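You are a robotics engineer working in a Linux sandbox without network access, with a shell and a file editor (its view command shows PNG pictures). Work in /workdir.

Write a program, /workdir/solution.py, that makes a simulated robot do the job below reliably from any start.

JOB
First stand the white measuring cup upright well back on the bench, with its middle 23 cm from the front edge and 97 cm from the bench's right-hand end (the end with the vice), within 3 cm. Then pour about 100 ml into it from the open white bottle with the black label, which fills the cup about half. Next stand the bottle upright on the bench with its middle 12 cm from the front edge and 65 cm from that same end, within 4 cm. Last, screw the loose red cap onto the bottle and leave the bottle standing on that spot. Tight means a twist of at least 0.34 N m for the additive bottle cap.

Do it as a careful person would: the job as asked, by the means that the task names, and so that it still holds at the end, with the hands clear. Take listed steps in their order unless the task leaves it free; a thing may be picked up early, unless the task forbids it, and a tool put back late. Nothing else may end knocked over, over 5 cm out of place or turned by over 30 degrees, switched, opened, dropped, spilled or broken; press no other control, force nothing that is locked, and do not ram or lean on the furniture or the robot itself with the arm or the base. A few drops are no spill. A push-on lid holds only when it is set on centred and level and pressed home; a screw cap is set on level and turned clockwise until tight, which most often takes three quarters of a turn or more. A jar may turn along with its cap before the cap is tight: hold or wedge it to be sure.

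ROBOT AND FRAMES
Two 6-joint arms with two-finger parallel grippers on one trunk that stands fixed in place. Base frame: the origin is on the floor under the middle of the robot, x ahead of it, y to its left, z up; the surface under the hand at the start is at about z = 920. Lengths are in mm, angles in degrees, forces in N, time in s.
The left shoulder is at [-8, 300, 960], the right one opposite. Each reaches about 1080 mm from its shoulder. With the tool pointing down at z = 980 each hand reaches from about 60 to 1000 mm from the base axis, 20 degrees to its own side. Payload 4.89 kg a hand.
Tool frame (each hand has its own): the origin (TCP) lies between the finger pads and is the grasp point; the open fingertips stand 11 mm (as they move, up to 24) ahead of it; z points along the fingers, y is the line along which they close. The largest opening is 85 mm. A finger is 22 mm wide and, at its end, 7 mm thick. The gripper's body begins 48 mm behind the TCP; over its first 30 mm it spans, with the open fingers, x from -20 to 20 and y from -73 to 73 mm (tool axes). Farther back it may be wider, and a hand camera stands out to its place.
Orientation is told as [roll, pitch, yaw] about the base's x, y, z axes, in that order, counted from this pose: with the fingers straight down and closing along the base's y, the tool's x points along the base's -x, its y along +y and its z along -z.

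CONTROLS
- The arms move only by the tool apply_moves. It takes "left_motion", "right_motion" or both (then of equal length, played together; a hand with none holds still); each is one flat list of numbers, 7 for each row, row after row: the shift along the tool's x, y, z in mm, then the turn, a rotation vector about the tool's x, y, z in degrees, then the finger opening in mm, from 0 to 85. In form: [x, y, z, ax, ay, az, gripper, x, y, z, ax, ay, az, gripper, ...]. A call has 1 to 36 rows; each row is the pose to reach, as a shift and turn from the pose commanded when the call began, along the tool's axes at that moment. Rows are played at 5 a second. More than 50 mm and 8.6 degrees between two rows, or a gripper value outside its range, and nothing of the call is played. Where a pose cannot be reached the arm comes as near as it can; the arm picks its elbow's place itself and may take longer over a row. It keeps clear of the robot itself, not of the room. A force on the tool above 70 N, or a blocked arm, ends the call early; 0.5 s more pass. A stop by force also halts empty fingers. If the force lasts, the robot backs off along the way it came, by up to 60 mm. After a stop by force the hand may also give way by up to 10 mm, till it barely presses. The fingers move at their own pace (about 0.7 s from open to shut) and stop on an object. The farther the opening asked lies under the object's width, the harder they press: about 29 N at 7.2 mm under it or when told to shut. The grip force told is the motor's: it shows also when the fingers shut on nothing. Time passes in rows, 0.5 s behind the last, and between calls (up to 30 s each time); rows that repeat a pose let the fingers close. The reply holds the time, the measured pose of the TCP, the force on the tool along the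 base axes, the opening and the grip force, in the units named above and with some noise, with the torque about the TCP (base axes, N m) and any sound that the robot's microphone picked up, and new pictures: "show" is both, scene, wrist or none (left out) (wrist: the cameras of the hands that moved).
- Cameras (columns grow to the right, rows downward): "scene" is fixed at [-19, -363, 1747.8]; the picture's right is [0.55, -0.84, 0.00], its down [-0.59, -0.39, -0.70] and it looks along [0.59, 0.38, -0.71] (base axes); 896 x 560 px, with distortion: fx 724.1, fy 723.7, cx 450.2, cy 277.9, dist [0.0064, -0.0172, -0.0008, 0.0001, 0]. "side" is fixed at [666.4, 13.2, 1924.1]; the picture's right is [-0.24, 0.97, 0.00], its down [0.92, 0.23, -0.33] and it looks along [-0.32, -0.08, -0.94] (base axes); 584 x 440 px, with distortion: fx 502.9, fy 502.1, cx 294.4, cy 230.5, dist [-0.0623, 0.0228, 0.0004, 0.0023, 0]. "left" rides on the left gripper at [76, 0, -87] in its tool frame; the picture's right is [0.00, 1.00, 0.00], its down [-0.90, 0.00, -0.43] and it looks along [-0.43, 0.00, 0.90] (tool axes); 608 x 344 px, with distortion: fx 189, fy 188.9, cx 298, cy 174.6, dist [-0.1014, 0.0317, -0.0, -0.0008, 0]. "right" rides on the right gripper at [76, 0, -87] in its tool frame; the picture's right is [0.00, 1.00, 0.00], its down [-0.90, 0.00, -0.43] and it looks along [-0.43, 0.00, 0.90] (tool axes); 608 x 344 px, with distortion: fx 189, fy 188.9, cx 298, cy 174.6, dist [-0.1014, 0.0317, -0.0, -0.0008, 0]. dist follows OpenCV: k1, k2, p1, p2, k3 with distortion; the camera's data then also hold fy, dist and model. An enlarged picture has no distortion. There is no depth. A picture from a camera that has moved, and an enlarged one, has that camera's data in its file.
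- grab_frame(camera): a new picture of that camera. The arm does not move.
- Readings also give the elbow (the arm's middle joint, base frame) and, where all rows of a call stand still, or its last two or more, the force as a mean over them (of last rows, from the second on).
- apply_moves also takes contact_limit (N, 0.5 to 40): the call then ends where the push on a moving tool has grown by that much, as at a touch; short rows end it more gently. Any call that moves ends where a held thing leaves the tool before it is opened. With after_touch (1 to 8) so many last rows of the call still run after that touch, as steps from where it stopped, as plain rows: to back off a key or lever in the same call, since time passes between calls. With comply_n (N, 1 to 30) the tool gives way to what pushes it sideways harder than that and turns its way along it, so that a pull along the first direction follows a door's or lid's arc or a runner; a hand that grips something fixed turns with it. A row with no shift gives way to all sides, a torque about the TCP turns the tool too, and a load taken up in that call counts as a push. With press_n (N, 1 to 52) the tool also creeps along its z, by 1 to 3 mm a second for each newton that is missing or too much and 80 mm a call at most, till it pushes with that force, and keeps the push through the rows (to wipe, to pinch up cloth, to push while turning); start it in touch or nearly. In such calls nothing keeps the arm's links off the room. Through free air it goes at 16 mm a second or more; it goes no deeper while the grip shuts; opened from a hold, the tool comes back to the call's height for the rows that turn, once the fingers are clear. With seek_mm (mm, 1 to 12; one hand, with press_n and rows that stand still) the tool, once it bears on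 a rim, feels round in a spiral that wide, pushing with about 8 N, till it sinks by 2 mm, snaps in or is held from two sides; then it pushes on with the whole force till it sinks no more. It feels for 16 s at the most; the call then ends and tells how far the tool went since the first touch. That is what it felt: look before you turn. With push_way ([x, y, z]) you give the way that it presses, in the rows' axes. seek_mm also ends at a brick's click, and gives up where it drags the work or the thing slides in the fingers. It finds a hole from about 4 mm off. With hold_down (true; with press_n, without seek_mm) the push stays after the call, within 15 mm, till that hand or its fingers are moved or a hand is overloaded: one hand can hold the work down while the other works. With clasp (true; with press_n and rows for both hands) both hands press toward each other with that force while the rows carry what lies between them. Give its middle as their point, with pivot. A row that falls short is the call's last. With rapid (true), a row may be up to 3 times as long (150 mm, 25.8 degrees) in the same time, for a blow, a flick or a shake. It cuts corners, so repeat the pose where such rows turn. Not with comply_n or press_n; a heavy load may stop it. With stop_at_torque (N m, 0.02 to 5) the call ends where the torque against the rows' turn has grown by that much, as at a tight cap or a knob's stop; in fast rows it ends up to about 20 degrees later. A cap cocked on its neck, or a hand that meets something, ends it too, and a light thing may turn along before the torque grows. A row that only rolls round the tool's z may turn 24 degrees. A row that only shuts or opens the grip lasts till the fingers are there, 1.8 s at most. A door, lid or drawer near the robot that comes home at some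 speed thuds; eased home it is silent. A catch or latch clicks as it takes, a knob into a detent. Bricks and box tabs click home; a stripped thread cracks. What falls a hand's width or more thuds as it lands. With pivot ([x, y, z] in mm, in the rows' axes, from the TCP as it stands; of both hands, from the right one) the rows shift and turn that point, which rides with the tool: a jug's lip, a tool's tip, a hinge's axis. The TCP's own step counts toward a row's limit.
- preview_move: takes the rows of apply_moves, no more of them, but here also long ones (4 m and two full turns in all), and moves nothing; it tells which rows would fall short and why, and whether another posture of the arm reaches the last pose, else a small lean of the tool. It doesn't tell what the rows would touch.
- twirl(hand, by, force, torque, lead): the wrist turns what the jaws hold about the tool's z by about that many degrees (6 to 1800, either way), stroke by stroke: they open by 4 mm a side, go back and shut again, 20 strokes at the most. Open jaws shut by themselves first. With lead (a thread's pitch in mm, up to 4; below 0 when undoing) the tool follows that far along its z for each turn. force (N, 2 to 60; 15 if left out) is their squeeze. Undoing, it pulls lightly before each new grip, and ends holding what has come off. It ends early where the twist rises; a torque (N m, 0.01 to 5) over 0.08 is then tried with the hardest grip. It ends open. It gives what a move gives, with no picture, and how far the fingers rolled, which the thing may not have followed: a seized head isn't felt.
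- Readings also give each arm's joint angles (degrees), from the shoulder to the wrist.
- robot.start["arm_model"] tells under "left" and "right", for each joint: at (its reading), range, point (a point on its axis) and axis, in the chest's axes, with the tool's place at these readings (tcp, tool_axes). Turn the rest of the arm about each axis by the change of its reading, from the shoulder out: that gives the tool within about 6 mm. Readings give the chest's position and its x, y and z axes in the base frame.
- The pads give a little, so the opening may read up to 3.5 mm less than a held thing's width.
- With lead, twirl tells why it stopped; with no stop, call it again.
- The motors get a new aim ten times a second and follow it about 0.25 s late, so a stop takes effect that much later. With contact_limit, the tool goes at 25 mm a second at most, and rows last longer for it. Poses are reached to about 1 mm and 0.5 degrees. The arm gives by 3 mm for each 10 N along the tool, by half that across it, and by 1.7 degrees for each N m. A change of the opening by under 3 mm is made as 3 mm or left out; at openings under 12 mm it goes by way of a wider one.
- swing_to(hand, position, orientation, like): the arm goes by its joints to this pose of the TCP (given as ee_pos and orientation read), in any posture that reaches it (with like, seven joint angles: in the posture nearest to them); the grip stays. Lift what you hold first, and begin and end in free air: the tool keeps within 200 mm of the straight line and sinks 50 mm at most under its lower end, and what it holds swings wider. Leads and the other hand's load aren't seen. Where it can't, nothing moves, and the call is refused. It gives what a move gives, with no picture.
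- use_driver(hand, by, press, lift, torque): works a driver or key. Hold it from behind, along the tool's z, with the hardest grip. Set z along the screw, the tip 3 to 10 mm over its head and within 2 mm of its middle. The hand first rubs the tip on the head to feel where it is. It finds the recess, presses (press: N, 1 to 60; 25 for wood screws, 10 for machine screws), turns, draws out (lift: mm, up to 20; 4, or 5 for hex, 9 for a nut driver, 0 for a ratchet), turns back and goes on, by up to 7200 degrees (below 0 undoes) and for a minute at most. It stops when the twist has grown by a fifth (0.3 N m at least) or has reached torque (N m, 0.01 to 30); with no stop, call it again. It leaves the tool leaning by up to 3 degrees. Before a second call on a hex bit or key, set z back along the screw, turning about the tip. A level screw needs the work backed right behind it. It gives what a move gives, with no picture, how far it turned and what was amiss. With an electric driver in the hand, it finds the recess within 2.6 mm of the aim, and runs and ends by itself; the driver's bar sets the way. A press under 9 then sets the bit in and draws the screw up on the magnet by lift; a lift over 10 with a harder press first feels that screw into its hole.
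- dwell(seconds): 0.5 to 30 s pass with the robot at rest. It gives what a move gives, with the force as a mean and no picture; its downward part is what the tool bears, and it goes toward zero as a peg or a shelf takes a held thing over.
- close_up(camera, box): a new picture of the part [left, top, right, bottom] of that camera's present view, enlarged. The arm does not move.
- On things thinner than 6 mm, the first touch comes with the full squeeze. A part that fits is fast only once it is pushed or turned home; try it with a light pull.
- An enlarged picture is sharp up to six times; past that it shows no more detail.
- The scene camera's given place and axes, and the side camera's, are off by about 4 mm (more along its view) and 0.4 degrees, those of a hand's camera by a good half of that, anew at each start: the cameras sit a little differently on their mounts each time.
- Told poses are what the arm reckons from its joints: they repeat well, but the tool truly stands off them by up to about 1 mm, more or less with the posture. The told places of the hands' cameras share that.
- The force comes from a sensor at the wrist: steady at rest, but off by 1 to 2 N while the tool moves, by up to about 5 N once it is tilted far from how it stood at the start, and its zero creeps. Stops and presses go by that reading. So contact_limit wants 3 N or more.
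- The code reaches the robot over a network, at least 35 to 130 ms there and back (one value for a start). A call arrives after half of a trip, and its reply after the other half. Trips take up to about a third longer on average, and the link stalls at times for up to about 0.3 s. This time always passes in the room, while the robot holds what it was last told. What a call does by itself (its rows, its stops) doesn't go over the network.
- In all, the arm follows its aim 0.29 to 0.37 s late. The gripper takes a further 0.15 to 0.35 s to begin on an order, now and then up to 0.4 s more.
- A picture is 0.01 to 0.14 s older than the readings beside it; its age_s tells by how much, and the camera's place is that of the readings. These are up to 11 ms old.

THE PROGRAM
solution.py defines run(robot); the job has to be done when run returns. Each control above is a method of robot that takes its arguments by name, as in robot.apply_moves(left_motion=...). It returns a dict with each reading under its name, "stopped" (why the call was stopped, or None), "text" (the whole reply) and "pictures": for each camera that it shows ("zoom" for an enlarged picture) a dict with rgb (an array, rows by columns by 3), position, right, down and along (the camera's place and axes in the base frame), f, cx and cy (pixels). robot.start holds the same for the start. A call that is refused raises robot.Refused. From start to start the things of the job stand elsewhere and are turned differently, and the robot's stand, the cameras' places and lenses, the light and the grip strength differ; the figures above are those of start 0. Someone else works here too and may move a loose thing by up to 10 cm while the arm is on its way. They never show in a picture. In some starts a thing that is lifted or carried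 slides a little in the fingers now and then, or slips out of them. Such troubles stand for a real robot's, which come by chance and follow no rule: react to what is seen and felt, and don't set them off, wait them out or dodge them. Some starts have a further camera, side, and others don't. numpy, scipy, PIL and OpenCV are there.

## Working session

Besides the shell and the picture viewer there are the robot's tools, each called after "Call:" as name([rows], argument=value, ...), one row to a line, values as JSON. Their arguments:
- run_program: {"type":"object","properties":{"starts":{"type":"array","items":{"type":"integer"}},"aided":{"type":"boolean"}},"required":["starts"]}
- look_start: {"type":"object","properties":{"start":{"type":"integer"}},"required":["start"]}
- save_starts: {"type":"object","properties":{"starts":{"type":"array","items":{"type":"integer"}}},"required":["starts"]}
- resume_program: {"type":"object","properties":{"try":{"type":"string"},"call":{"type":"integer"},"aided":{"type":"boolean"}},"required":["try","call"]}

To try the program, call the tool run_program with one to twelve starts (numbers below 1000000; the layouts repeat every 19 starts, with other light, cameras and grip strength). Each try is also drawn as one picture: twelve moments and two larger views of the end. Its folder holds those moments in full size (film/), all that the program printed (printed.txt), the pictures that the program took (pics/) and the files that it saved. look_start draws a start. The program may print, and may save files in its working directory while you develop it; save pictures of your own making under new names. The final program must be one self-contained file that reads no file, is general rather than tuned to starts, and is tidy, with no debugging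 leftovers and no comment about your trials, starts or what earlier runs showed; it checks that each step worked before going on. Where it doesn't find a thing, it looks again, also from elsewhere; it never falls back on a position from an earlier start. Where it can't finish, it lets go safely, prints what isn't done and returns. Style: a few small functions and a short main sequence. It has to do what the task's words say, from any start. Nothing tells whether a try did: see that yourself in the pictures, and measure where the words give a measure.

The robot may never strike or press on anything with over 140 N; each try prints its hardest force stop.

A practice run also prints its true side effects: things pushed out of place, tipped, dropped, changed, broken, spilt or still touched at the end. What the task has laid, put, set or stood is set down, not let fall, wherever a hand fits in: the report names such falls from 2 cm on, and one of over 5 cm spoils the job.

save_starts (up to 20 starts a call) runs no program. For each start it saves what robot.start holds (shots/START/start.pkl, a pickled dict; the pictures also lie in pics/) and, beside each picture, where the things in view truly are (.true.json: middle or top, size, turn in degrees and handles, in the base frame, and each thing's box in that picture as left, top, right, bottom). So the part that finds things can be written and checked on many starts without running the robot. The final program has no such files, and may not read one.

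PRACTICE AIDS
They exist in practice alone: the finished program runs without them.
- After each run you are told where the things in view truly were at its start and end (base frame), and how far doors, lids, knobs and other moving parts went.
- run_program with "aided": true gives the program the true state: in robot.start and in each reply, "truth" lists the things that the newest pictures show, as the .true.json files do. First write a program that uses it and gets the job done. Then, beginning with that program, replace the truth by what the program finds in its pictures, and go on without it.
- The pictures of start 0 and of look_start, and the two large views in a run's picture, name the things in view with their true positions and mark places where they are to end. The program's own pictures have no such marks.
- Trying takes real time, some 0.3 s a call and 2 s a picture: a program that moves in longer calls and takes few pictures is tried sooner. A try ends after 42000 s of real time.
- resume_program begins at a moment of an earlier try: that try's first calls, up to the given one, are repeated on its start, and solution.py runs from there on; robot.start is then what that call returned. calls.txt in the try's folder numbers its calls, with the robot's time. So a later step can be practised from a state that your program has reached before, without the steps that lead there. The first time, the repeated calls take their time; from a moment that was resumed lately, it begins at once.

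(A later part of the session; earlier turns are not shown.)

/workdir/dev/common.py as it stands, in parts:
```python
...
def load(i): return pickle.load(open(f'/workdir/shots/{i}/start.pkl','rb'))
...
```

Call:
run_program(starts=[20,22,27,30], aided=true)

```text
start 20: the program ran to its end; ended at 93 s after 94 calls; force stops 0; side effects: additive bottle is still touched; additive bottle/cap is still touched; picture: runs/007_start20/film.png
truly, at the start (base frame, mm): measuring cup middle [508.0, 94.0, 960.0], turned 92.0 degrees; long workbench top [830.0, 450.0, 920.0], turned -180.0 degrees; additive bottle middle [569.0, -84.0, 1020.0], turned -35.0 degrees; spark plug middle [683.0, 142.0, 930.0], turned -100.0 degrees; carburettor middle [700.0, 40.0, 949.0], turned -90.0 degrees; socket middle [694.0, 230.0, 938.0], turned -88.0 degrees; paint tin middle [700.0, 300.0, 975.0], turned -90.0 degrees; sooty spark plug middle [783.0, 142.0, 930.0], turned -85.0 degrees
truly, at the end (base frame, mm): measuring cup middle [609.0, 199.0, 960.0], turned 92.0 degrees; long workbench top [830.0, 450.0, 920.0], turned -180.0 degrees; additive bottle middle [501.0, -120.0, 1020.0], turned -35.0 degrees; additive bottle cap middle [500.0, -120.0, 1133.0], turned -180.0 degrees; carburettor middle [700.0, 40.0, 949.0], turned -90.0 degrees; bench vice screw handle middle [708.0, -314.0, 1001.0], turned to 840.0 degrees (shut 0.0, open 4800.0); piece of chain middle [760.0, -200.0, 925.0], turned -95.0 degrees; spark plug middle [683.0, 142.0, 930.0], turned -100.0 degrees; ratchet middle [826.0, -62.0, 934.0], turned -93.0 degrees; bench vice jaw middle [785.0, -320.0, 999.0], slid to 14.0 (shut 0.0, open 80.0); sooty spark plug middle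 [783.0, 142.0, 930.0], turned -85.0 degrees; bolt middle [875.0, -1.0, 945.0], turned -90.0 degrees; socket middle [694.0, 230.0, 938.0], turned -88.0 degrees; nut middle [876.0, 44.0, 925.0], turned -90.0 degrees
truly, parts that move: bench vice screw handle turns from 0 (shut) to 4800 (open) degrees: 840 at the start, 840 to 840 on the way, 840 at the end; bench vice jaw slides from 0 (shut) to 80 (open) mm: 14 at the start, 14 to 14 on the way, 14 at the end; chain splitter ram slides from 0 (shut) to 28 (open) mm: -0 at the start, -0 to -0 on the way, -0 at the end; chain splitter lever turns from 0 (shut) to 70 (open) degrees: -0 at the start, -0 to -0 on the way, -0 at the end; socket case lid turns from 0 (shut) to 115 (open) degrees: -0 at the start, -0 to -0 on the way, -0 at the end; spark test button slides from 0 (shut) to 5 (open) mm: -0 at the start, -0 to -0 on the way, -0 at the end

start 22: the program ran to its end; ended at 110 s after 98 calls; force stops 0; side effects: additive bottle is still touched; additive bottle/cap is still touched; picture: runs/007_start22/film.png
truly, at the start (base frame, mm): measuring cup middle [553.0, -225.0, 960.0], turned 78.0 degrees; long workbench top [830.0, 450.0, 920.0], turned -180.0 degrees; additive bottle middle [741.0, -47.0, 1020.0], turned 89.0 degrees; additive bottle cap middle [520.0, -300.0, 929.0], turned 180.0 degrees
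truly, at the end (base frame, mm): measuring cup middle [600.0, 201.0, 960.0], turned 75.0 degrees; long workbench top [830.0, 450.0, 920.0], turned -180.0 degrees; additive bottle middle [501.0, -120.0, 1020.0], turned 89.0 degrees; additive bottle cap middle [501.0, -120.0, 1133.0], turned 180.0 degrees; carburettor middle [700.0, 40.0, 949.0], turned -90.0 degrees; bench vice screw handle middle [708.0, -314.0, 1001.0], turned to 840.0 degrees (shut 0.0, open 4800.0); piece of chain middle [760.0, -200.0, 925.0], turned -95.0 degrees; spark plug middle [683.0, 142.0, 930.0], turned -100.0 degrees; ratchet middle [826.0, -62.0, 934.0], turned -93.0 degrees; bench vice jaw middle [785.0, -320.0, 999.0], slid to 14.0 (shut 0.0, open 80.0); sooty spark plug middle [783.0, 142.0, 930.0], turned -85.0 degrees; bolt middle [875.0, -1.0, 945.0], turned -90.0 degrees; socket middle [694.0, 230.0, 938.0], turned -88.0 degrees; nut middle [876.0, 44.0, 925.0], turned -90.0 degrees
truly, parts that move: bench vice screw handle turns from 0 (shut) to 4800 (open) degrees: 840 at the start, 840 to 840 on the way, 840 at the end; bench vice jaw slides from 0 (shut) to 80 (open) mm: 14 at the start, 14 to 14 on the way, 14 at the end; chain splitter lever turns from 0 (shut) to 70 (open) degrees: -0 at the start, -0 to -0 on the way, -0 at the end; chain splitter ram slides from 0 (shut) to 28 (open) mm: -0 at the start, -0 to -0 on the way, -0 at the end; socket case lid turns from 0 (shut) to 115 (open) degrees: -0 at the start, -0 to -0 on the way, -0 at the end; spark test button slides from 0 (shut) to 5 (open) mm: -0 at the start, -0 to -0 on the way, -0 at the end

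start 27: the program ran to its end; ended at 103 s after 94 calls; force stops 0; side effects: additive bottle is still touched; additive bottle/cap is still touched; picture: runs/007_start27/film.png
truly, at the start (base frame, mm): measuring cup middle [503.0, -129.0, 960.0], turned -102.0 degrees; long workbench top [830.0, 450.0, 920.0], turned -180.0 degrees; additive bottle middle [662.0, -402.0, 1020.0], turned -40.0 degrees; additive bottle cap middle [520.0, -300.0, 929.0], turned 180.0 degrees; socket case lid middle [538.0, -610.0, 956.0], turned to -0.0 degrees (shut 0.0, open 115.0); bench vice screw handle middle [708.0, -314.0, 1001.0], turned to 840.0 degrees (shut 0.0, open 4800.0)
truly, at the end (base frame, mm): measuring cup middle [610.0, 200.0, 960.0], turned -103.0 degrees; long workbench top [830.0, 450.0, 920.0], turned -180.0 degrees; additive bottle middle [500.0, -120.0, 1020.0], turned -40.0 degrees; additive bottle cap middle [500.0, -120.0, 1133.0], turned -180.0 degrees; carburettor middle [700.0, 40.0, 949.0], turned -90.0 degrees; bench vice screw handle middle [708.0, -314.0, 1001.0], turned to 840.0 degrees (shut 0.0, open 4800.0); piece of chain middle [760.0, -200.0, 925.0], turned -95.0 degrees; spark plug middle [683.0, 142.0, 930.0], turned -100.0 degrees; ratchet middle [826.0, -62.0, 934.0], turned -93.0 degrees; bench vice jaw middle [785.0, -320.0, 999.0], slid to 14.0 (shut 0.0, open 80.0); sooty spark plug middle [783.0, 142.0, 930.0], turned -85.0 degrees; bolt middle [875.0, -1.0, 945.0], turned -90.0 degrees; socket middle [694.0, 230.0, 938.0], turned -88.0 degrees; nut middle [876.0, 44.0, 925.0], turned -90.0 degrees
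truly, parts that move: socket case lid turns from 0 (shut) to 115 (open) degrees: -0 at the start, -0 to -0 on the way, -0 at the end; bench vice screw handle turns from 0 (shut) to 4800 (open) degrees: 840 at the start, 840 to 840 on the way, 840 at the end; bench vice jaw slides from 0 (shut) to 80 (open) mm: 14 at the start, 14 to 14 on the way, 14 at the end; chain splitter lever turns from 0 (shut) to 70 (open) degrees: -0 at the start, -0 to -0 on the way, -0 at the end; chain splitter ram slides from 0 (shut) to 28 (open) mm: -0 at the start, -0 to -0 on the way, -0 at the end; spark test button slides from 0 (shut) to 5 (open) mm: -0 at the start, -0 to -0 on the way, -0 at the end

start 30: the program ran to its end; ended at 101 s after 94 calls; force stops 0; side effects: additive bottle is still touched; additive bottle/cap is still touched; picture: runs/007_start30/film.png
truly, at the start (base frame, mm): measuring cup middle [466.0, -151.0, 960.0], turned -174.0 degrees; long workbench top [880.0, 400.0, 920.0], turned 180.0 degrees; additive bottle middle [631.0, -214.0, 1020.0], turned 153.0 degrees
truly, at the end (base frame, mm): measuring cup middle [659.0, 149.0, 960.0], turned -173.0 degrees; long workbench top [880.0, 400.0, 920.0], turned 180.0 degrees; additive bottle middle [550.0, -170.0, 1020.0], turned 152.0 degrees; additive bottle cap middle [551.0, -170.0, 1133.0], turned -180.0 degrees; carburettor middle [750.0, -10.0, 949.0], turned -90.0 degrees; bench vice screw handle middle [758.0, -364.0, 1001.0], turned to 840.0 degrees (shut 0.0, open 4800.0); piece of chain middle [810.0, -250.0, 925.0], turned -95.0 degrees; spark plug middle [733.0, 92.0, 930.0], turned -100.0 degrees; ratchet middle [876.0, -112.0, 934.0], turned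 -93.0 degrees; bench vice jaw middle [835.0, -370.0, 999.0], slid to 14.0 (shut 0.0, open 80.0); sooty spark plug middle [833.0, 91.0, 930.0], turned -85.0 degrees; bolt middle [925.0, -52.0, 945.0], turned -90.0 degrees; socket middle [744.0, 180.0, 938.0], turned -88.0 degrees; nut middle [926.0, -7.0, 925.0], turned -90.0 degrees
truly, parts that move: bench vice screw handle turns from 0 (shut) to 4800 (open) degrees: 840 at the start, 840 to 840 on the way, 840 at the end; bench vice jaw slides from 0 (shut) to 80 (open) mm: 14 at the start, 14 to 14 on the way, 14 at the end; socket case lid turns from 0 (shut) to 115 (open) degrees: -0 at the start, -0 to -0 on the way, -0 at the end; spark test button slides from 0 (shut) to 5 (open) mm: -0 at the start, -0 to -0 on the way, -0 at the end; chain splitter ram slides from 0 (shut) to 28 (open) mm: -0 at the start, -0 to -0 on the way, -0 at the end; chain splitter lever turns from 0 (shut) to 70 (open) degrees: -0 at the start, -0 to -0 on the way, -0 at the end
```

```bash
cd /workdir; for d in runs/007*; do echo $d; grep  '=\|STOP\|wall' $d/out.txt | grep -v ^start | cut -c1-150 | sed 's/: the force on the tool.*//; s/  */ /g'; done
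```

```text
runs/007_start20
A 3.1 [580.0, -229.5, 1300.0] 85.1 0.0 cap=[ 520. -300. 929.] tilt 0
cupcarry 17.2 [508.2, 93.9, 1004.3] 69.5 23.2 cup=[508. 94. 984.] tilt 0
cupcarry 19.8 [570.2, 160.0, 1005.7] 69.5 22.6 cup=[570. 160. 986.] tilt 0
cupcarry 21.1 [610.2, 199.9, 1004.9] 69.5 23.4 cup=[610. 199. 985.] tilt 0
STOP left stopped in row 1 (left hand)
cupafter 25.9 [609.2, 199.2, 1170.4] 85.1 0.1 cup=[609. 199. 960.] tilt 0
botcarry 44.9 [569.0, -84.2, 1044.9] 60.7 41.9 bottle=[ 569. -84. 1045.] tilt 0
botcarry 48.9 [590.7, 94.7, 1044.6] 60.7 41.4 bottle=[ 591. 95. 1045.] tilt 0
botcarry 52.5 [498.7, -119.6, 1045.5] 60.7 41.0 bottle=[ 499. -120. 1046.] tilt 0
STOP right stopped in row 1 (right hand)
botafter 57.0 [420.2, -120.1, 1021.7] 85.1 0.1 bottle=[ 501. -120. 1020.] tilt 0
capcarry 85.2 [520.2, -300.1, 971.0] 36.7 42.5 cap=[ 520. -300. 956.] tilt 0
capcarry 87.6 [518.7, -300.0, 1174.4] 36.7 42.2 cap=[ 519. -300. 1160.] tilt 0
capcarry 89.9 [531.5, -119.7, 1175.4] 36.7 42.4 cap=[ 531. -120. 1161.] tilt 0
over 91.4 [500.6, -119.7, 1035.3] 60.1 41.8 cap=[ 501. -121. 1141.] tilt 0
STOP right stopped in row 5 (right hand)
on 93.0 [500.6, -119.6, 1035.2] 60.1 40.8 cap=[ 500. -120. 1133.] tilt 0
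wall 165 1798539900.259326
runs/007_start22
cupcarry 21.6 [552.7, -224.6, 1004.1] 68.4 10.0 cup=[ 553. -224. 984.] tilt 1
cupcarry 25.0 [429.9, -225.2, 1005.7] 68.4 10.1 cup=[ 430. -225. 985.] tilt 0
cupcarry 28.6 [430.1, 52.6, 1004.6] 68.4 9.9 cup=[430. 53. 984.] tilt 0
cupcarry 31.2 [570.8, 159.6, 1005.8] 68.4 10.2 cup=[561. 160. 960.] tilt 1
cupcarry 32.5 [610.3, 200.4, 1004.5] 68.4 10.0 cup=[600. 201. 960.] tilt 0
STOP left stopped in row 1 (left hand)
botcarry 56.8 [741.6, -47.0, 1044.7] 62.3 21.8 bottle=[ 743. -47. 1045.] tilt 0
botcarry 59.7 [570.0, -47.9, 1045.2] 62.3 21.7 bottle=[ 571. -48. 1045.] tilt 0
botcarry 62.3 [590.1, 94.2, 1045.5] 62.3 21.2 bottle=[ 591. 94. 1046.] tilt 0
botcarry 66.0 [499.3, -120.0, 1044.5] 62.3 21.0 bottle=[ 501. -120. 1045.] tilt 0
STOP right stopped in row 1 (right hand)
botafter 70.9 [420.0, -120.0, 1022.5] 84.7 0.0 bottle=[ 501. -120. 1020.] tilt 0
capcarry 101.5 [520.1, -300.2, 969.4] 36.9 21.6 cap=[ 520. -300. 954.] tilt 0
capcarry 104.0 [518.8, -299.9, 1174.9] 36.9 21.8 cap=[ 518. -300. 1160.] tilt 0
capcarry 106.4 [530.9, -120.1, 1175.7] 36.9 21.5 cap=[ 531. -120. 1161.] tilt 1
over 108.0 [501.0, -119.7, 1035.2] 60.4 21.1 cap=[ 501. -120. 1140.] tilt 0
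STOP right stopped in row 5 (right hand)
on 109.7 [500.8, -119.6, 1035.3] 60.4 21.5 cap=[ 501. -120. 1133.] tilt 0
wall 194 1798539900.6349125
runs/007_start27
cupcarry 19.1 [503.2, -129.2, 1004.8] 68.8 8.8 cup=[ 503. -129. 984.] tilt 0
cupcarry 23.8 [569.3, 160.3, 1005.4] 68.8 8.9 cup=[569. 161. 985.] tilt 0
cupcarry 25.1 [610.7, 200.3, 1004.7] 68.8 8.1 cup=[610. 200. 985.] tilt 0
STOP left stopped in row 1 (left hand)
cupafter 30.0 [609.8, 200.3, 1170.4] 84.9 0.1 cup=[610. 200. 960.] tilt 0
botcarry 49.8 [661.9, -401.9, 1045.3] 61.1 24.9 bottle=[ 663. -402. 1046.] tilt 0
botcarry 51.7 [570.3, -401.8, 1044.6] 61.1 24.6 bottle=[ 571. -402. 1045.] tilt 0
botcarry 58.8 [590.7, 94.1, 1046.8] 61.1 24.7 bottle=[ 592. 94. 1047.] tilt 0
botcarry 62.5 [499.9, -119.7, 1044.8] 61.1 25.1 bottle=[ 500. -120. 1045.] tilt 0
STOP right stopped in row 1 (right hand)
botafter 67.2 [420.4, -119.9, 1021.8] 84.9 0.1 bottle=[ 500. -120. 1020.] tilt 0
capcarry 95.2 [520.6, -300.7, 970.3] 36.9 23.8 cap=[ 520. -301. 955.] tilt 1
capcarry 97.7 [519.1, -299.9, 1174.7] 36.9 25.0 cap=[ 519. -300. 1159.] tilt 1
capcarry 100.0 [530.3, -120.1, 1174.8] 36.9 24.8 cap=[ 530. -120. 1160.] tilt 1
over 101.5 [499.4, -120.0, 1034.4] 62.0 24.6 cap=[ 500. -120. 1139.] tilt 1
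STOP right stopped in row 5 (right hand)
on 103.1 [499.4, -120.0, 1034.4] 62.0 24.3 cap=[ 500. -120. 1133.] tilt 0
wall 184 1798539920.8062634
runs/007_start30
A 3.6 [579.9, -228.9, 1300.1] 85.2 0.0 cap=[ 570. -350. 929.] tilt 0
cupcarry 20.2 [466.1, -150.8, 1004.5] 69.5 14.5 cup=[ 465. -151. 984.] tilt 1
cupcarry 21.2 [466.1, -150.9, 1004.5] 69.5 14.5 cup=[ 465. -151. 984.] tilt 1
cupcarry 25.1 [620.2, 109.9, 1006.4] 69.5 14.1 cup=[620. 110. 986.] tilt 0
cupcarry 26.5 [659.8, 149.9, 1005.5] 69.5 14.8 cup=[659. 150. 985.] tilt 0
STOP left stopped in row 1 (left hand)
cupafter 31.5 [659.2, 150.6, 1170.3] 85.2 0.1 cup=[659. 149. 960.] tilt 0
botcarry 49.0 [631.1, -214.4, 1045.4] 62.5 25.6 bottle=[ 632. -214. 1046.] tilt 0
botcarry 49.9 [620.1, -214.0, 1044.6] 62.5 25.9 bottle=[ 621. -214. 1045.] tilt 0
botcarry 54.1 [639.3, 44.6, 1044.6] 62.5 25.2 bottle=[ 640. 45. 1045.] tilt 0
botcarry 57.8 [550.1, -170.4, 1045.5] 62.5 25.6 bottle=[ 551. -170. 1046.] tilt 0
STOP right stopped in row 1 (right hand)
botafter 62.5 [470.3, -170.1, 1021.9] 85.2 0.1 bottle=[ 551. -170. 1020.] tilt 0
capcarry 93.5 [569.8, -349.5, 969.6] 36.8 25.9 cap=[ 569. -350. 955.] tilt 1
capcarry 96.0 [570.1, -351.4, 1175.2] 36.8 25.2 cap=[ 569. -351. 1160.] tilt 1
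capcarry 98.4 [579.9, -169.8, 1175.7] 36.8 25.1 cap=[ 579. -169. 1160.] tilt 0
over 99.7 [550.7, -170.7, 1035.5] 60.8 25.6 cap=[ 551. -170. 1139.] tilt 0
STOP right stopped in row 5 (right hand)
on 101.4 [550.8, -170.2, 1035.3] 60.8 25.5 cap=[ 551. -170. 1133.] tilt 0
wall 182 1798539922.231826
```

Call:
run_program(starts=[21,23,24,26,29,32,33,34,35,36,37,38], aided=true)

```text
start 21: the program ran to its end; ended at 100 s after 94 calls; force stops 0; side effects: additive bottle is still touched; additive bottle/cap is still touched; picture: runs/008_start21/film.png
truly, at the start (base frame, mm): measuring cup middle [520.0, 210.0, 960.0], turned 99.0 degrees; long workbench top [830.0, 450.0, 920.0], turned 180.0 degrees; additive bottle middle [529.0, -128.0, 1020.0], turned -79.0 degrees; additive bottle cap middle [520.0, -300.0, 929.0], turned 180.0 degrees; bench vice screw handle middle [708.0, -314.0, 1001.0], turned to 840.0 degrees (shut 0.0, open 4800.0); bench vice jaw middle [785.0, -320.0, 999.0], slid to 14.0 (shut 0.0, open 80.0); spark plug middle [683.0, 142.0, 930.0], turned -100.0 degrees; carburettor middle [700.0, 40.0, 949.0], turned -90.0 degrees; paint tin middle [700.0, 300.0, 975.0], turned -90.0 degrees; socket middle [694.0, 230.0, 938.0], turned -88.0 degrees; piece of chain middle [760.0, -200.0, 925.0], turned -95.0 degrees; sooty spark plug middle [783.0, 141.0, 930.0], turned -85.0 degrees
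truly, at the end (base frame, mm): measuring cup middle [601.0, 200.0, 960.0], turned 106.0 degrees; long workbench top [830.0, 450.0, 920.0], turned 180.0 degrees; additive bottle middle [500.0, -122.0, 1020.0], turned -74.0 degrees; additive bottle cap middle [500.0, -122.0, 1133.0], turned 180.0 degrees; carburettor middle [700.0, 40.0, 949.0], turned -90.0 degrees; bench vice screw handle middle [708.0, -314.0, 1001.0], turned to 840.0 degrees (shut 0.0, open 4800.0); piece of chain middle [760.0, -200.0, 925.0], turned -95.0 degrees; spark plug middle [683.0, 142.0, 930.0], turned -100.0 degrees; ratchet middle [826.0, -62.0, 934.0], turned -93.0 degrees; bench vice jaw middle [785.0, -320.0, 999.0], slid to 14.0 (shut 0.0, open 80.0); bolt middle [875.0, -2.0, 945.0], turned -90.0 degrees; sooty spark plug middle [783.0, 141.0, 930.0], turned -85.0 degrees; socket middle [694.0, 230.0, 938.0], turned -88.0 degrees; nut middle [876.0, 43.0, 925.0], turned -90.0 degrees
truly, parts that move: bench vice screw handle turns from 0 (shut) to 4800 (open) degrees: 840 at the start, 840 to 840 on the way, 840 at the end; bench vice jaw slides from 0 (shut) to 80 (open) mm: 14 at the start, 14 to 14 on the way, 14 at the end; chain splitter ram slides from 0 (shut) to 28 (open) mm: -0 at the start, -0 to -0 on the way, -0 at the end; chain splitter lever turns from 0 (shut) to 70 (open) degrees: -0 at the start, -0 to -0 on the way, -0 at the end; socket case lid turns from 0 (shut) to 115 (open) degrees: -0 at the start, -0 to -0 on the way, -0 at the end; spark test button slides from 0 (shut) to 5 (open) mm: -0 at the start, -0 to -0 on the way, -0 at the end

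start 23: the program ran to its end; ended at 100 s after 94 calls; force stops 0; side effects: additive bottle is still touched; additive bottle/cap is still touched; picture: runs/008_start23/film.png
truly, at the start (base frame, mm): measuring cup middle [673.0, -51.0, 960.0], turned 10.0 degrees; long workbench top [830.0, 450.0, 920.0], turned -180.0 degrees; additive bottle middle [568.0, -224.0, 1020.0], turned -107.0 degrees; additive bottle cap middle [520.0, -300.0, 929.0], turned 180.0 degrees; carburettor middle [700.0, 40.0, 949.0], turned -90.0 degrees; spark plug middle [683.0, 142.0, 930.0], turned -100.0 degrees
truly, at the end (base frame, mm): measuring cup middle [610.0, 199.0, 960.0], turned 10.0 degrees; long workbench top [830.0, 450.0, 920.0], turned -180.0 degrees; additive bottle middle [505.0, -120.0, 1020.0], turned -106.0 degrees; additive bottle cap middle [505.0, -120.0, 1133.0], turned 180.0 degrees; carburettor middle [700.0, 40.0, 949.0], turned -90.0 degrees; bench vice screw handle middle [708.0, -314.0, 1001.0], turned to 840.0 degrees (shut 0.0, open 4800.0); piece of chain middle [760.0, -200.0, 925.0], turned -95.0 degrees; spark plug middle [683.0, 142.0, 930.0], turned -100.0 degrees; ratchet middle [826.0, -62.0, 934.0], turned -93.0 degrees; bench vice jaw middle [785.0, -320.0, 999.0], slid to 14.0 (shut 0.0, open 80.0); bolt middle [875.0, -1.0, 945.0], turned -90.0 degrees; sooty spark plug middle [783.0, 142.0, 930.0], turned -85.0 degrees; socket middle [694.0, 230.0, 938.0], turned -88.0 degrees; nut middle [876.0, 44.0, 925.0], turned -90.0 degrees; chain splitter ram middle [950.0, -150.0, 1087.0], slid to -0.0 (shut 0.0, open 28.0)
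truly, parts that move: bench vice screw handle turns from 0 (shut) to 4800 (open) degrees: 840 at the start, 840 to 840 on the way, 840 at the end; bench vice jaw slides from 0 (shut) to 80 (open) mm: 14 at the start, 14 to 14 on the way, 14 at the end; chain splitter lever turns from 0 (shut) to 70 (open) degrees: -0 at the start, -0 to -0 on the way, -0 at the end; chain splitter ram slides from 0 (shut) to 28 (open) mm: -0 at the start, -0 to -0 on the way, -0 at the end; socket case lid turns from 0 (shut) to 115 (open) degrees: -0 at the start, -0 to -0 on the way, -0 at the end; spark test button slides from 0 (shut) to 5 (open) mm: -0 at the start, -0 to -0 on the way, -0 at the end

start 24: the program ran to its end; ended at 106 s after 94 calls; force stops 0; side effects: additive bottle is still touched; additive bottle/cap is still touched; picture: runs/008_start24/film.png
truly, at the start (base frame, mm): measuring cup middle [611.0, 115.0, 960.0], turned 177.0 degrees; long workbench top [830.0, 450.0, 920.0], turned 180.0 degrees; additive bottle middle [577.0, -229.0, 1020.0], turned -5.0 degrees; additive bottle cap middle [520.0, -300.0, 929.0], turned 180.0 degrees; bench vice screw handle middle [708.0, -314.0, 1001.0], turned to 840.0 degrees (shut 0.0, open 4800.0); carburettor middle [700.0, 40.0, 949.0], turned -90.0 degrees
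truly, at the end (base frame, mm): measuring cup middle [610.0, 200.0, 960.0], turned 176.0 degrees; long workbench top [830.0, 450.0, 920.0], turned 180.0 degrees; additive bottle middle [502.0, -119.0, 1020.0], turned -5.0 degrees; additive bottle cap middle [502.0, -119.0, 1133.0], turned 180.0 degrees; carburettor middle [700.0, 40.0, 949.0], turned -90.0 degrees; bench vice screw handle middle [708.0, -314.0, 1001.0], turned to 840.0 degrees (shut 0.0, open 4800.0); piece of chain middle [760.0, -200.0, 925.0], turned -95.0 degrees; spark plug middle [683.0, 142.0, 930.0], turned -100.0 degrees; ratchet middle [826.0, -62.0, 934.0], turned -93.0 degrees; bench vice jaw middle [785.0, -320.0, 999.0], slid to 14.0 (shut 0.0, open 80.0); sooty spark plug middle [783.0, 141.0, 930.0], turned -85.0 degrees; bolt middle [875.0, -2.0, 945.0], turned -90.0 degrees; socket middle [694.0, 230.0, 938.0], turned -88.0 degrees; nut middle [876.0, 43.0, 925.0], turned -90.0 degrees
truly, parts that move: bench vice screw handle turns from 0 (shut) to 4800 (open) degrees: 840 at the start, 840 to 840 on the way, 840 at the end; bench vice jaw slides from 0 (shut) to 80 (open) mm: 14 at the start, 14 to 14 on the way, 14 at the end; chain splitter lever turns from 0 (shut) to 70 (open) degrees: -0 at the start, -0 to -0 on the way, -0 at the end; chain splitter ram slides from 0 (shut) to 28 (open) mm: -0 at the start, -0 to -0 on the way, -0 at the end; socket case lid turns from 0 (shut) to 115 (open) degrees: -0 at the start, -0 to -0 on the way, -0 at the end; spark test button slides from 0 (shut) to 5 (open) mm: -0 at the start, -0 to -0 on the way, -0 at the end

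start 26: the program ran to its end; ended at 102 s after 98 calls; force stops 0; side effects: additive bottle is still touched; additive bottle/cap is still touched; picture: runs/008_start26/film.png
truly, at the start (base frame, mm): measuring cup middle [586.0, -16.0, 960.0], turned -8.0 degrees; long workbench top [830.0, 450.0, 920.0], turned 180.0 degrees; additive bottle middle [574.0, -204.0, 1020.0], turned -46.0 degrees; additive bottle cap middle [520.0, -300.0, 929.0], turned 180.0 degrees; bench vice screw handle middle [708.0, -314.0, 1001.0], turned to 840.0 degrees (shut 0.0, open 4800.0); carburettor middle [700.0, 40.0, 949.0], turned -90.0 degrees
truly, at the end (base frame, mm): measuring cup middle [609.0, 199.0, 960.0], turned -7.0 degrees; long workbench top [830.0, 450.0, 920.0], turned 180.0 degrees; additive bottle middle [500.0, -121.0, 1020.0], turned -46.0 degrees; additive bottle cap middle [500.0, -121.0, 1133.0], turned 180.0 degrees; carburettor middle [700.0, 40.0, 949.0], turned -90.0 degrees; bench vice screw handle middle [708.0, -314.0, 1001.0], turned to 840.0 degrees (shut 0.0, open 4800.0); piece of chain middle [760.0, -200.0, 925.0], turned -95.0 degrees; spark plug middle [683.0, 142.0, 930.0], turned -100.0 degrees; ratchet middle [826.0, -62.0, 934.0], turned -93.0 degrees; bench vice jaw middle [785.0, -320.0, 999.0], slid to 14.0 (shut 0.0, open 80.0); sooty spark plug middle [783.0, 141.0, 930.0], turned -85.0 degrees; bolt middle [875.0, -2.0, 945.0], turned -90.0 degrees; socket middle [694.0, 230.0, 938.0], turned -88.0 degrees; nut middle [876.0, 43.0, 925.0], turned -90.0 degrees
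truly, parts that move: bench vice screw handle turns from 0 (shut) to 4800 (open) degrees: 840 at the start, 840 to 840 on the way, 840 at the end; bench vice jaw slides from 0 (shut) to 80 (open) mm: 14 at the start, 14 to 14 on the way, 14 at the end; chain splitter lever turns from 0 (shut) to 70 (open) degrees: -0 at the start, -0 to -0 on the way, -0 at the end; chain splitter ram slides from 0 (shut) to 28 (open) mm: -0 at the start, -0 to -0 on the way, -0 at the end; socket case lid turns from 0 (shut) to 115 (open) degrees: -0 at the start, -0 to -0 on the way, -0 at the end; spark test button slides from 0 (shut) to 5 (open) mm: -0 at the start, -0 to -0 on the way, -0 at the end

start 29: the program ran to its end; ended at 96 s after 94 calls; force stops 0; side effects: additive bottle is still touched; additive bottle/cap is still touched; picture: runs/008_start29/film.png
truly, at the start (base frame, mm): measuring cup middle [526.0, -20.0, 960.0], turned 3.0 degrees; long workbench top [830.0, 400.0, 920.0], turned 180.0 degrees; additive bottle middle [535.0, -144.0, 1020.0], turned -173.0 degrees; additive bottle cap middle [520.0, -350.0, 929.0], turned 180.0 degrees; bench vice screw handle middle [708.0, -364.0, 1001.0], turned to 840.0 degrees (shut 0.0, open 4800.0)
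truly, at the end (base frame, mm): measuring cup middle [610.0, 149.0, 960.0], turned 0.0 degrees; long workbench top [830.0, 400.0, 920.0], turned 180.0 degrees; additive bottle middle [500.0, -170.0, 1020.0], turned -174.0 degrees; additive bottle cap middle [500.0, -169.0, 1133.0], turned 180.0 degrees; carburettor middle [700.0, -10.0, 949.0], turned -90.0 degrees; bench vice screw handle middle [708.0, -364.0, 1001.0], turned to 840.0 degrees (shut 0.0, open 4800.0); piece of chain middle [760.0, -250.0, 925.0], turned -95.0 degrees; spark plug middle [683.0, 92.0, 930.0], turned -100.0 degrees; ratchet middle [826.0, -112.0, 934.0], turned -93.0 degrees; bench vice jaw middle [785.0, -370.0, 999.0], slid to 14.0 (shut 0.0, open 80.0); sooty spark plug middle [783.0, 91.0, 930.0], turned -85.0 degrees; bolt middle [875.0, -52.0, 945.0], turned -90.0 degrees; socket middle [694.0, 180.0, 938.0], turned -88.0 degrees; nut middle [876.0, -7.0, 925.0], turned -90.0 degrees
truly, parts that move: bench vice screw handle turns from 0 (shut) to 4800 (open) degrees: 840 at the start, 840 to 840 on the way, 840 at the end; bench vice jaw slides from 0 (shut) to 80 (open) mm: 14 at the start, 14 to 14 on the way, 14 at the end; chain splitter lever turns from 0 (shut) to 70 (open) degrees: -0 at the start, -0 to -0 on the way, -0 at the end; chain splitter ram slides from 0 (shut) to 28 (open) mm: -0 at the start, -0 to -0 on the way, -0 at the end; socket case lid turns from 0 (shut) to 115 (open) degrees: -0 at the start, -0 to -0 on the way, -0 at the end; spark test button slides from 0 (shut) to 5 (open) mm: -0 at the start, -0 to -0 on the way, -0 at the end

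start 32: the program ran to its end; ended at 98 s after 94 calls; force stops 0; side effects: additive bottle is still touched; additive bottle/cap is still touched; picture: runs/008_start32/film.png
truly, at the start (base frame, mm): measuring cup middle [619.0, 46.0, 960.0], turned 175.0 degrees; long workbench top [880.0, 400.0, 920.0], turned 180.0 degrees; additive bottle middle [644.0, -42.0, 1020.0], turned -85.0 degrees; additive bottle cap middle [570.0, -350.0, 929.0], turned 180.0 degrees; bench vice screw handle middle [758.0, -364.0, 1001.0], turned to 840.0 degrees (shut 0.0, open 4800.0); bench vice jaw middle [835.0, -370.0, 999.0], slid to 14.0 (shut 0.0, open 80.0); piece of chain middle [810.0, -250.0, 925.0], turned -95.0 degrees
truly, at the end (base frame, mm): measuring cup middle [661.0, 150.0, 960.0], turned 175.0 degrees; long workbench top [880.0, 400.0, 920.0], turned 180.0 degrees; additive bottle middle [550.0, -170.0, 1020.0], turned -86.0 degrees; additive bottle cap middle [550.0, -170.0, 1133.0], turned 180.0 degrees; carburettor middle [750.0, -10.0, 949.0], turned -90.0 degrees; bench vice screw handle middle [758.0, -364.0, 1001.0], turned to 840.0 degrees (shut 0.0, open 4800.0); piece of chain middle [810.0, -250.0, 925.0], turned -95.0 degrees; spark plug middle [733.0, 92.0, 930.0], turned -100.0 degrees; ratchet middle [876.0, -112.0, 934.0], turned -93.0 degrees; bench vice jaw middle [835.0, -370.0, 999.0], slid to 14.0 (shut 0.0, open 80.0); sooty spark plug middle [833.0, 91.0, 930.0], turned -85.0 degrees; bolt middle [925.0, -52.0, 945.0], turned -90.0 degrees; socket middle [744.0, 180.0, 938.0], turned -88.0 degrees; nut middle [926.0, -7.0, 925.0], turned -90.0 degrees
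truly, parts that move: bench vice screw handle turns from 0 (shut) to 4800 (open) degrees: 840 at the start, 840 to 840 on the way, 840 at the end; bench vice jaw slides from 0 (shut) to 80 (open) mm: 14 at the start, 14 to 14 on the way, 14 at the end; socket case lid turns from 0 (shut) to 115 (open) degrees: -0 at the start, -0 to -0 on the way, -0 at the end; spark test button slides from 0 (shut) to 5 (open) mm: -0 at the start, -0 to -0 on the way, -0 at the end; chain splitter ram slides from 0 (shut) to 28 (open) mm: -0 at the start, -0 to -0 on the way, -0 at the end; chain splitter lever turns from 0 (shut) to 70 (open) degrees: -0 at the start, -0 to -0 on the way, -0 at the end

start 33: the program ran to its end; ended at 101 s after 94 calls; force stops 0; side effects: additive bottle is still touched; additive bottle/cap is still touched; picture: runs/008_start33/film.png
truly, at the start (base frame, mm): measuring cup middle [613.0, -83.0, 960.0], turned 97.0 degrees; long workbench top [830.0, 400.0, 920.0], turned 180.0 degrees; additive bottle middle [520.0, -179.0, 1020.0], turned -162.0 degrees; carburettor middle [700.0, -10.0, 949.0], turned -90.0 degrees; spark plug middle [683.0, 92.0, 930.0], turned -100.0 degrees
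truly, at the end (base frame, mm): measuring cup middle [610.0, 150.0, 960.0], turned 97.0 degrees; long workbench top [830.0, 400.0, 920.0], turned 180.0 degrees; additive bottle middle [500.0, -170.0, 1020.0], turned -162.0 degrees; additive bottle cap middle [500.0, -170.0, 1133.0], turned 180.0 degrees; carburettor middle [700.0, -10.0, 949.0], turned -90.0 degrees; bench vice screw handle middle [708.0, -364.0, 1001.0], turned to 840.0 degrees (shut 0.0, open 4800.0); piece of chain middle [760.0, -250.0, 925.0], turned -95.0 degrees; spark plug middle [683.0, 92.0, 930.0], turned -100.0 degrees; ratchet middle [826.0, -112.0, 934.0], turned -93.0 degrees; bench vice jaw middle [785.0, -370.0, 999.0], slid to 14.0 (shut 0.0, open 80.0); sooty spark plug middle [783.0, 91.0, 930.0], turned -85.0 degrees; bolt middle [875.0, -52.0, 945.0], turned -90.0 degrees; socket middle [694.0, 180.0, 938.0], turned -88.0 degrees; nut middle [876.0, -7.0, 925.0], turned -90.0 degrees
truly, parts that move: bench vice screw handle turns from 0 (shut) to 4800 (open) degrees: 840 at the start, 840 to 840 on the way, 840 at the end; bench vice jaw slides from 0 (shut) to 80 (open) mm: 14 at the start, 14 to 14 on the way, 14 at the end; chain splitter lever turns from 0 (shut) to 70 (open) degrees: -0 at the start, -0 to -0 on the way, -0 at the end; chain splitter ram slides from 0 (shut) to 28 (open) mm: -0 at the start, -0 to -0 on the way, -0 at the end; socket case lid turns from 0 (shut) to 115 (open) degrees: -0 at the start, -0 to -0 on the way, -0 at the end; spark test button slides from 0 (shut) to 5 (open) mm: -0 at the start, -0 to -0 on the way, -0 at the end

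start 34: the program ran to its end; ended at 104 s after 94 calls; force stops 0; side effects: additive bottle is still touched; additive bottle/cap is still touched; picture: runs/008_start34/film.png
truly, at the start (base frame, mm): measuring cup middle [497.0, 62.0, 960.0], turned 102.0 degrees; long workbench top [830.0, 450.0, 920.0], turned -180.0 degrees; additive bottle middle [596.0, -278.0, 1020.0], turned 24.0 degrees; additive bottle cap middle [520.0, -300.0, 929.0], turned 180.0 degrees; bench vice screw handle middle [708.0, -314.0, 1001.0], turned to 840.0 degrees (shut 0.0, open 4800.0); socket case lid middle [538.0, -610.0, 956.0], turned to -0.0 degrees (shut 0.0, open 115.0); bench vice jaw middle [785.0, -320.0, 999.0], slid to 14.0 (shut 0.0, open 80.0); socket case middle [540.0, -610.0, 931.0], turned -90.0 degrees
truly, at the end (base frame, mm): measuring cup middle [611.0, 200.0, 960.0], turned 104.0 degrees; long workbench top [830.0, 450.0, 920.0], turned -180.0 degrees; additive bottle middle [501.0, -119.0, 1020.0], turned 24.0 degrees; additive bottle cap middle [501.0, -119.0, 1133.0], turned -180.0 degrees; carburettor middle [700.0, 40.0, 949.0], turned -90.0 degrees; bench vice screw handle middle [708.0, -314.0, 1001.0], turned to 840.0 degrees (shut 0.0, open 4800.0); piece of chain middle [760.0, -200.0, 925.0], turned -95.0 degrees; spark plug middle [683.0, 142.0, 930.0], turned -100.0 degrees; ratchet middle [826.0, -62.0, 934.0], turned -93.0 degrees; bench vice jaw middle [785.0, -320.0, 999.0], slid to 14.0 (shut 0.0, open 80.0); sooty spark plug middle [783.0, 142.0, 930.0], turned -85.0 degrees; bolt middle [875.0, -1.0, 945.0], turned -90.0 degrees; socket middle [694.0, 230.0, 938.0], turned -88.0 degrees; nut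 middle [876.0, 44.0, 925.0], turned -90.0 degrees
truly, parts that move: bench vice screw handle turns from 0 (shut) to 4800 (open) degrees: 840 at the start, 840 to 840 on the way, 840 at the end; socket case lid turns from 0 (shut) to 115 (open) degrees: -0 at the start, -0 to -0 on the way, -0 at the end; bench vice jaw slides from 0 (shut) to 80 (open) mm: 14 at the start, 14 to 14 on the way, 14 at the end; chain splitter lever turns from 0 (shut) to 70 (open) degrees: -0 at the start, -0 to -0 on the way, -0 at the end; chain splitter ram slides from 0 (shut) to 28 (open) mm: -0 at the start, -0 to -0 on the way, -0 at the end; spark test button slides from 0 (shut) to 5 (open) mm: -0 at the start, -0 to -0 on the way, -0 at the end

start 35: the program ran to its end; ended at 109 s after 98 calls; force stops 0; side effects: additive bottle is still touched; additive bottle/cap is still touched; picture: runs/008_start35/film.png
truly, at the start (base frame, mm): measuring cup middle [462.0, -173.0, 960.0], turned 10.0 degrees; long workbench top [830.0, 450.0, 920.0], turned 180.0 degrees; additive bottle middle [701.0, -402.0, 1020.0], turned -18.0 degrees; socket case lid middle [538.0, -610.0, 956.0], turned to -0.0 degrees (shut 0.0, open 115.0); socket case middle [540.0, -610.0, 931.0], turned -90.0 degrees; additive bottle cap middle [520.0, -300.0, 929.0], turned 180.0 degrees; bench vice screw handle middle [708.0, -314.0, 1001.0], turned to 840.0 degrees (shut 0.0, open 4800.0); bench vice jaw middle [785.0, -320.0, 999.0], slid to 14.0 (shut 0.0, open 80.0)
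truly, at the end (base frame, mm): measuring cup middle [610.0, 200.0, 960.0], turned 10.0 degrees; long workbench top [830.0, 450.0, 920.0], turned 180.0 degrees; additive bottle middle [500.0, -121.0, 1020.0], turned -15.0 degrees; additive bottle cap middle [500.0, -122.0, 1133.0], turned 180.0 degrees; carburettor middle [700.0, 40.0, 949.0], turned -90.0 degrees; bench vice screw handle middle [708.0, -314.0, 1001.0], turned to 840.0 degrees (shut 0.0, open 4800.0); piece of chain middle [760.0, -200.0, 925.0], turned -95.0 degrees; spark plug middle [683.0, 142.0, 930.0], turned -100.0 degrees; ratchet middle [826.0, -62.0, 934.0], turned -93.0 degrees; bench vice jaw middle [785.0, -320.0, 999.0], slid to 14.0 (shut 0.0, open 80.0); sooty spark plug middle [783.0, 141.0, 930.0], turned -85.0 degrees; bolt middle [875.0, -2.0, 945.0], turned -90.0 degrees; socket middle [694.0, 230.0, 938.0], turned -88.0 degrees; nut middle [876.0, 43.0, 925.0], turned -90.0 degrees
truly, parts that move: socket case lid turns from 0 (shut) to 115 (open) degrees: -0 at the start, -0 to -0 on the way, -0 at the end; bench vice screw handle turns from 0 (shut) to 4800 (open) degrees: 840 at the start, 840 to 840 on the way, 840 at the end; bench vice jaw slides from 0 (shut) to 80 (open) mm: 14 at the start, 14 to 14 on the way, 14 at the end; chain splitter lever turns from 0 (shut) to 70 (open) degrees: -0 at the start, -0 to -0 on the way, -0 at the end; chain splitter ram slides from 0 (shut) to 28 (open) mm: -0 at the start, -0 to -0 on the way, -0 at the end; spark test button slides from 0 (shut) to 5 (open) mm: -0 at the start, -0 to -0 on the way, -0 at the end

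start 36: the program ran to its end; ended at 97 s after 94 calls; force stops 0; side effects: additive bottle is still touched; additive bottle/cap is still touched; picture: runs/008_start36/film.png
truly, at the start (base frame, mm): measuring cup middle [575.0, 186.0, 960.0], turned 103.0 degrees; long workbench top [830.0, 450.0, 920.0], turned 180.0 degrees; additive bottle middle [495.0, -213.0, 1020.0], turned -121.0 degrees; additive bottle cap middle [520.0, -300.0, 929.0], turned 180.0 degrees
truly, at the end (base frame, mm): measuring cup middle [610.0, 200.0, 960.0], turned 104.0 degrees; long workbench top [830.0, 450.0, 920.0], turned 180.0 degrees; additive bottle middle [499.0, -120.0, 1020.0], turned -124.0 degrees; additive bottle cap middle [499.0, -120.0, 1133.0], turned -180.0 degrees; carburettor middle [700.0, 40.0, 949.0], turned -90.0 degrees; bench vice screw handle middle [708.0, -314.0, 1001.0], turned to 840.0 degrees (shut 0.0, open 4800.0); piece of chain middle [760.0, -200.0, 925.0], turned -95.0 degrees; spark plug middle [683.0, 142.0, 930.0], turned -100.0 degrees; ratchet middle [826.0, -62.0, 934.0], turned -93.0 degrees; bench vice jaw middle [785.0, -320.0, 999.0], slid to 14.0 (shut 0.0, open 80.0); sooty spark plug middle [783.0, 141.0, 930.0], turned -85.0 degrees; bolt middle [875.0, -2.0, 945.0], turned -90.0 degrees; socket middle [694.0, 230.0, 938.0], turned -88.0 degrees; nut middle [876.0, 43.0, 925.0], turned -90.0 degrees
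truly, parts that move: bench vice screw handle turns from 0 (shut) to 4800 (open) degrees: 840 at the start, 840 to 840 on the way, 840 at the end; bench vice jaw slides from 0 (shut) to 80 (open) mm: 14 at the start, 14 to 14 on the way, 14 at the end; chain splitter lever turns from 0 (shut) to 70 (open) degrees: -0 at the start, -0 to -0 on the way, -0 at the end; chain splitter ram slides from 0 (shut) to 28 (open) mm: -0 at the start, -0 to -0 on the way, -0 at the end; socket case lid turns from 0 (shut) to 115 (open) degrees: -0 at the start, -0 to -0 on the way, -0 at the end; spark test button slides from 0 (shut) to 5 (open) mm: -0 at the start, -0 to -0 on the way, -0 at the end

start 37: the program ran to its end; ended at 98 s after 94 calls; force stops 0; side effects: additive bottle is still touched; additive bottle/cap is still touched; picture: runs/008_start37/film.png
truly, at the start (base frame, mm): measuring cup middle [441.0, 236.0, 960.0], turned 83.0 degrees; long workbench top [830.0, 450.0, 920.0], turned 180.0 degrees; additive bottle middle [660.0, -95.0, 1020.0], turned -13.0 degrees; additive bottle cap middle [520.0, -300.0, 929.0], turned 180.0 degrees; bench vice screw handle middle [708.0, -314.0, 1001.0], turned to 840.0 degrees (shut 0.0, open 4800.0)
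truly, at the end (base frame, mm): measuring cup middle [610.0, 200.0, 960.0], turned 78.0 degrees; long workbench top [830.0, 450.0, 920.0], turned 180.0 degrees; additive bottle middle [503.0, -120.0, 1020.0], turned -13.0 degrees; additive bottle cap middle [503.0, -120.0, 1133.0], turned 180.0 degrees; carburettor middle [700.0, 40.0, 949.0], turned -90.0 degrees; bench vice screw handle middle [708.0, -314.0, 1001.0], turned to 840.0 degrees (shut 0.0, open 4800.0); piece of chain middle [760.0, -200.0, 925.0], turned -95.0 degrees; spark plug middle [683.0, 142.0, 930.0], turned -100.0 degrees; ratchet middle [826.0, -62.0, 934.0], turned -93.0 degrees; bench vice jaw middle [785.0, -320.0, 999.0], slid to 14.0 (shut 0.0, open 80.0); bolt middle [875.0, -2.0, 945.0], turned -90.0 degrees; sooty spark plug middle [783.0, 141.0, 930.0], turned -85.0 degrees; socket middle [694.0, 230.0, 938.0], turned -88.0 degrees; nut middle [876.0, 43.0, 925.0], turned -90.0 degrees
truly, parts that move: bench vice screw handle turns from 0 (shut) to 4800 (open) degrees: 840 at the start, 840 to 840 on the way, 840 at the end; bench vice jaw slides from 0 (shut) to 80 (open) mm: 14 at the start, 14 to 14 on the way, 14 at the end; chain splitter ram slides from 0 (shut) to 28 (open) mm: -0 at the start, -0 to -0 on the way, -0 at the end; chain splitter lever turns from 0 (shut) to 70 (open) degrees: -0 at the start, -0 to -0 on the way, -0 at the end; socket case lid turns from 0 (shut) to 115 (open) degrees: -0 at the start, -0 to -0 on the way, -0 at the end; spark test button slides from 0 (shut) to 5 (open) mm: -0 at the start, -0 to -0 on the way, -0 at the end

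start 38: the program ran to its end; ended at 103 s after 98 calls; force stops 0; side effects: additive bottle is still touched; additive bottle/cap is still touched; picture: runs/008_start38/film.png
truly, at the start (base frame, mm): measuring cup middle [464.0, -206.0, 960.0], turned -5.0 degrees; additive bottle middle [573.0, 9.0, 1020.0], turned -48.0 degrees; additive bottle cap middle [520.0, -300.0, 929.0], turned 180.0 degrees; bench vice screw handle middle [708.0, -314.0, 1001.0], turned to 840.0 degrees (shut 0.0, open 4800.0); bench vice jaw middle [785.0, -320.0, 999.0], slid to 14.0 (shut 0.0, open 80.0); socket case lid middle [538.0, -610.0, 956.0], turned to -0.0 degrees (shut 0.0, open 115.0)
truly, at the end (base frame, mm): measuring cup middle [610.0, 200.0, 960.0], turned -6.0 degrees; additive bottle middle [502.0, -119.0, 1020.0], turned -47.0 degrees; additive bottle cap middle [502.0, -119.0, 1133.0], turned -180.0 degrees; carburettor middle [700.0, 40.0, 949.0], turned -90.0 degrees; bench vice screw handle middle [708.0, -314.0, 1001.0], turned to 840.0 degrees (shut 0.0, open 4800.0); piece of chain middle [760.0, -200.0, 925.0], turned -95.0 degrees; spark plug middle [683.0, 142.0, 930.0], turned -100.0 degrees; ratchet middle [826.0, -62.0, 934.0], turned -93.0 degrees; bench vice jaw middle [785.0, -320.0, 999.0], slid to 14.0 (shut 0.0, open 80.0); sooty spark plug middle [783.0, 141.0, 930.0], turned -85.0 degrees; bolt middle [875.0, -2.0, 945.0], turned -90.0 degrees; socket middle [694.0, 230.0, 938.0], turned -88.0 degrees; nut middle [876.0, 43.0, 925.0], turned -90.0 degrees
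truly, parts that move: bench vice screw handle turns from 0 (shut) to 4800 (open) degrees: 840 at the start, 840 to 840 on the way, 840 at the end; bench vice jaw slides from 0 (shut) to 80 (open) mm: 14 at the start, 14 to 14 on the way, 14 at the end; socket case lid turns from 0 (shut) to 115 (open) degrees: -0 at the start, -0 to -0 on the way, -0 at the end; chain splitter lever turns from 0 (shut) to 70 (open) degrees: -0 at the start, -0 to -0 on the way, -0 at the end; chain splitter ram slides from 0 (shut) to 28 (open) mm: -0 at the start, -0 to -0 on the way, -0 at the end; spark test button slides from 0 (shut) to 5 (open) mm: -0 at the start, -0 to -0 on the way, -0 at the end
```

```bash
cd /workdir; cat > dev/anom.py <<'E'
import pickle,glob,sys,numpy as np
np.set_printoptions(precision=0,suppress=True)
for d in sorted(glob.glob(sys.argv[1])):
    L=pickle.load(open(d+'/log.pkl','rb')); out=[]; prev=None; rel={}
    for e in L:
        W=e['W']; t=e['tag']; held={'cupcarry':('cup','left'),'botcarry':('bottle','right'),'capcarry':('cap','right'),'cupheld':('cup','left'),'botheld':('bottle','right'),'capheld':('cap','right')}.get(t)
        tilt={x['name']:x.get('tilt') for x in e['truth']}
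        if held:
            n,h=held; r=W[n]-e['s'][h+'_ee_pos']; tl=tilt.get({'cup':'measuring cup','bottle':'additive bottle','cap':'additive bottle cap'}[n])
            if t.endswith('carry') and (np.abs(r-rel[n]).max()>2.5 or (tl or 0)>1): out.append(f"{t}@{e['s']['clock']} rel {rel[n]}->{r} tilt {tl} w {e['s'][h+'_width']}")
            rel[n]=r
        if prev and t not in('over','on') :
            for n in('cup','bottle','cap'):
                if n in prev['W'] and np.abs(W[n]-prev['W'][n]).max()>4 and not(held and held[0]==n) and not t.endswith('after'): out.append(f"{n} MOVED {prev['W'][n]}->{W[n]} between {prev['tag']}@{prev['s']['clock']} and {t}@{e['s']['clock']} tcp {e['s'][e['cam']+'_ee_pos']}")
        prev=e
    print(d,len(L),L[-1]['tag'],open(d+'/out.txt').read().split('wall')[-1].strip()); [print('   ',o) for o in out]
E
python3 dev/anom.py 'runs/00[78]*'
```

```text
runs/007_start20 47 on 165 1798539900.259326
runs/007_start22 49 on 194 1798539900.6349125
    cupcarry@31.2 rel [ -0.   0. -21.]->[-10.   0. -46.] tilt 1 w 68.4
runs/007_start27 47 on 184 1798539920.8062634
runs/007_start30 47 on 182 1798539922.231826
runs/008_start21 47 on 189 1798540266.9486125
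    cupcarry@22.8 rel [ -0.   0. -20.]->[ -8.  -0. -45.] tilt 0 w 68.0
    botcarry@52.3 rel [0. 0. 1.]->[  0.  -0. -25.] tilt 1 w 59.6
runs/008_start23 47 on 178 1798540193.8823848
    botcarry@55.0 rel [1. 1. 0.]->[-1.  0. -8.] tilt 3 w 59.1
    botcarry@58.8 rel [-1.  0. -8.]->[ -2.  -0. -16.] tilt 5 w 59.1
runs/008_start24 47 on 185 1798540193.520717
runs/008_start26 49 on 182 1798540193.923638
    cup MOVED [586. -16. 960.]->[617.  38. 960.] between cup1110@12.0 and cup1050@13.2 tcp [586.3, -16.8, 1050.1]
    cup MOVED [617.  38. 960.]->[620.  43. 960.] between cup1050@13.2 and cup1050@14.4 tcp [616.6, 38.0, 1050.4]
runs/008_start29 47 on 177 1798540236.4280095
runs/008_start32 47 on 174 1798540210.0182543
runs/008_start33 47 on 182 1798540290.21688
runs/008_start34 47 on 182 1798540290.780342
runs/008_start35 49 on 195 1798540287.7941337
    cup MOVED [ 462. -173.  960.]->[ 507. -149.  960.] between cup1110@15.0 and cup1050@16.2 tcp [461.8, -173.4, 1050.4]
    cup MOVED [ 507. -149.  960.]->[ 512. -146.  960.] between cup1050@16.2 and cup1050@17.4 tcp [507.3, -148.6, 1049.4]
    botcarry@66.5 rel [ 0. -0.  0.]->[-0. -1. -6.] tilt 2 w 60.0
runs/008_start36 47 on 176 1798540239.3275018
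runs/008_start37 47 on 188 1798540240.524985
    botcarry@46.6 rel [-0. -0. -1.]->[  2.  -0. -26.] tilt 0 w 62.0
runs/008_start38 49 on 191 1798540240.61356
    capcarry@97.6 rel [ -1.   0. -15.]->[ -0.  -0. -18.] tilt 0 w 36.9
```

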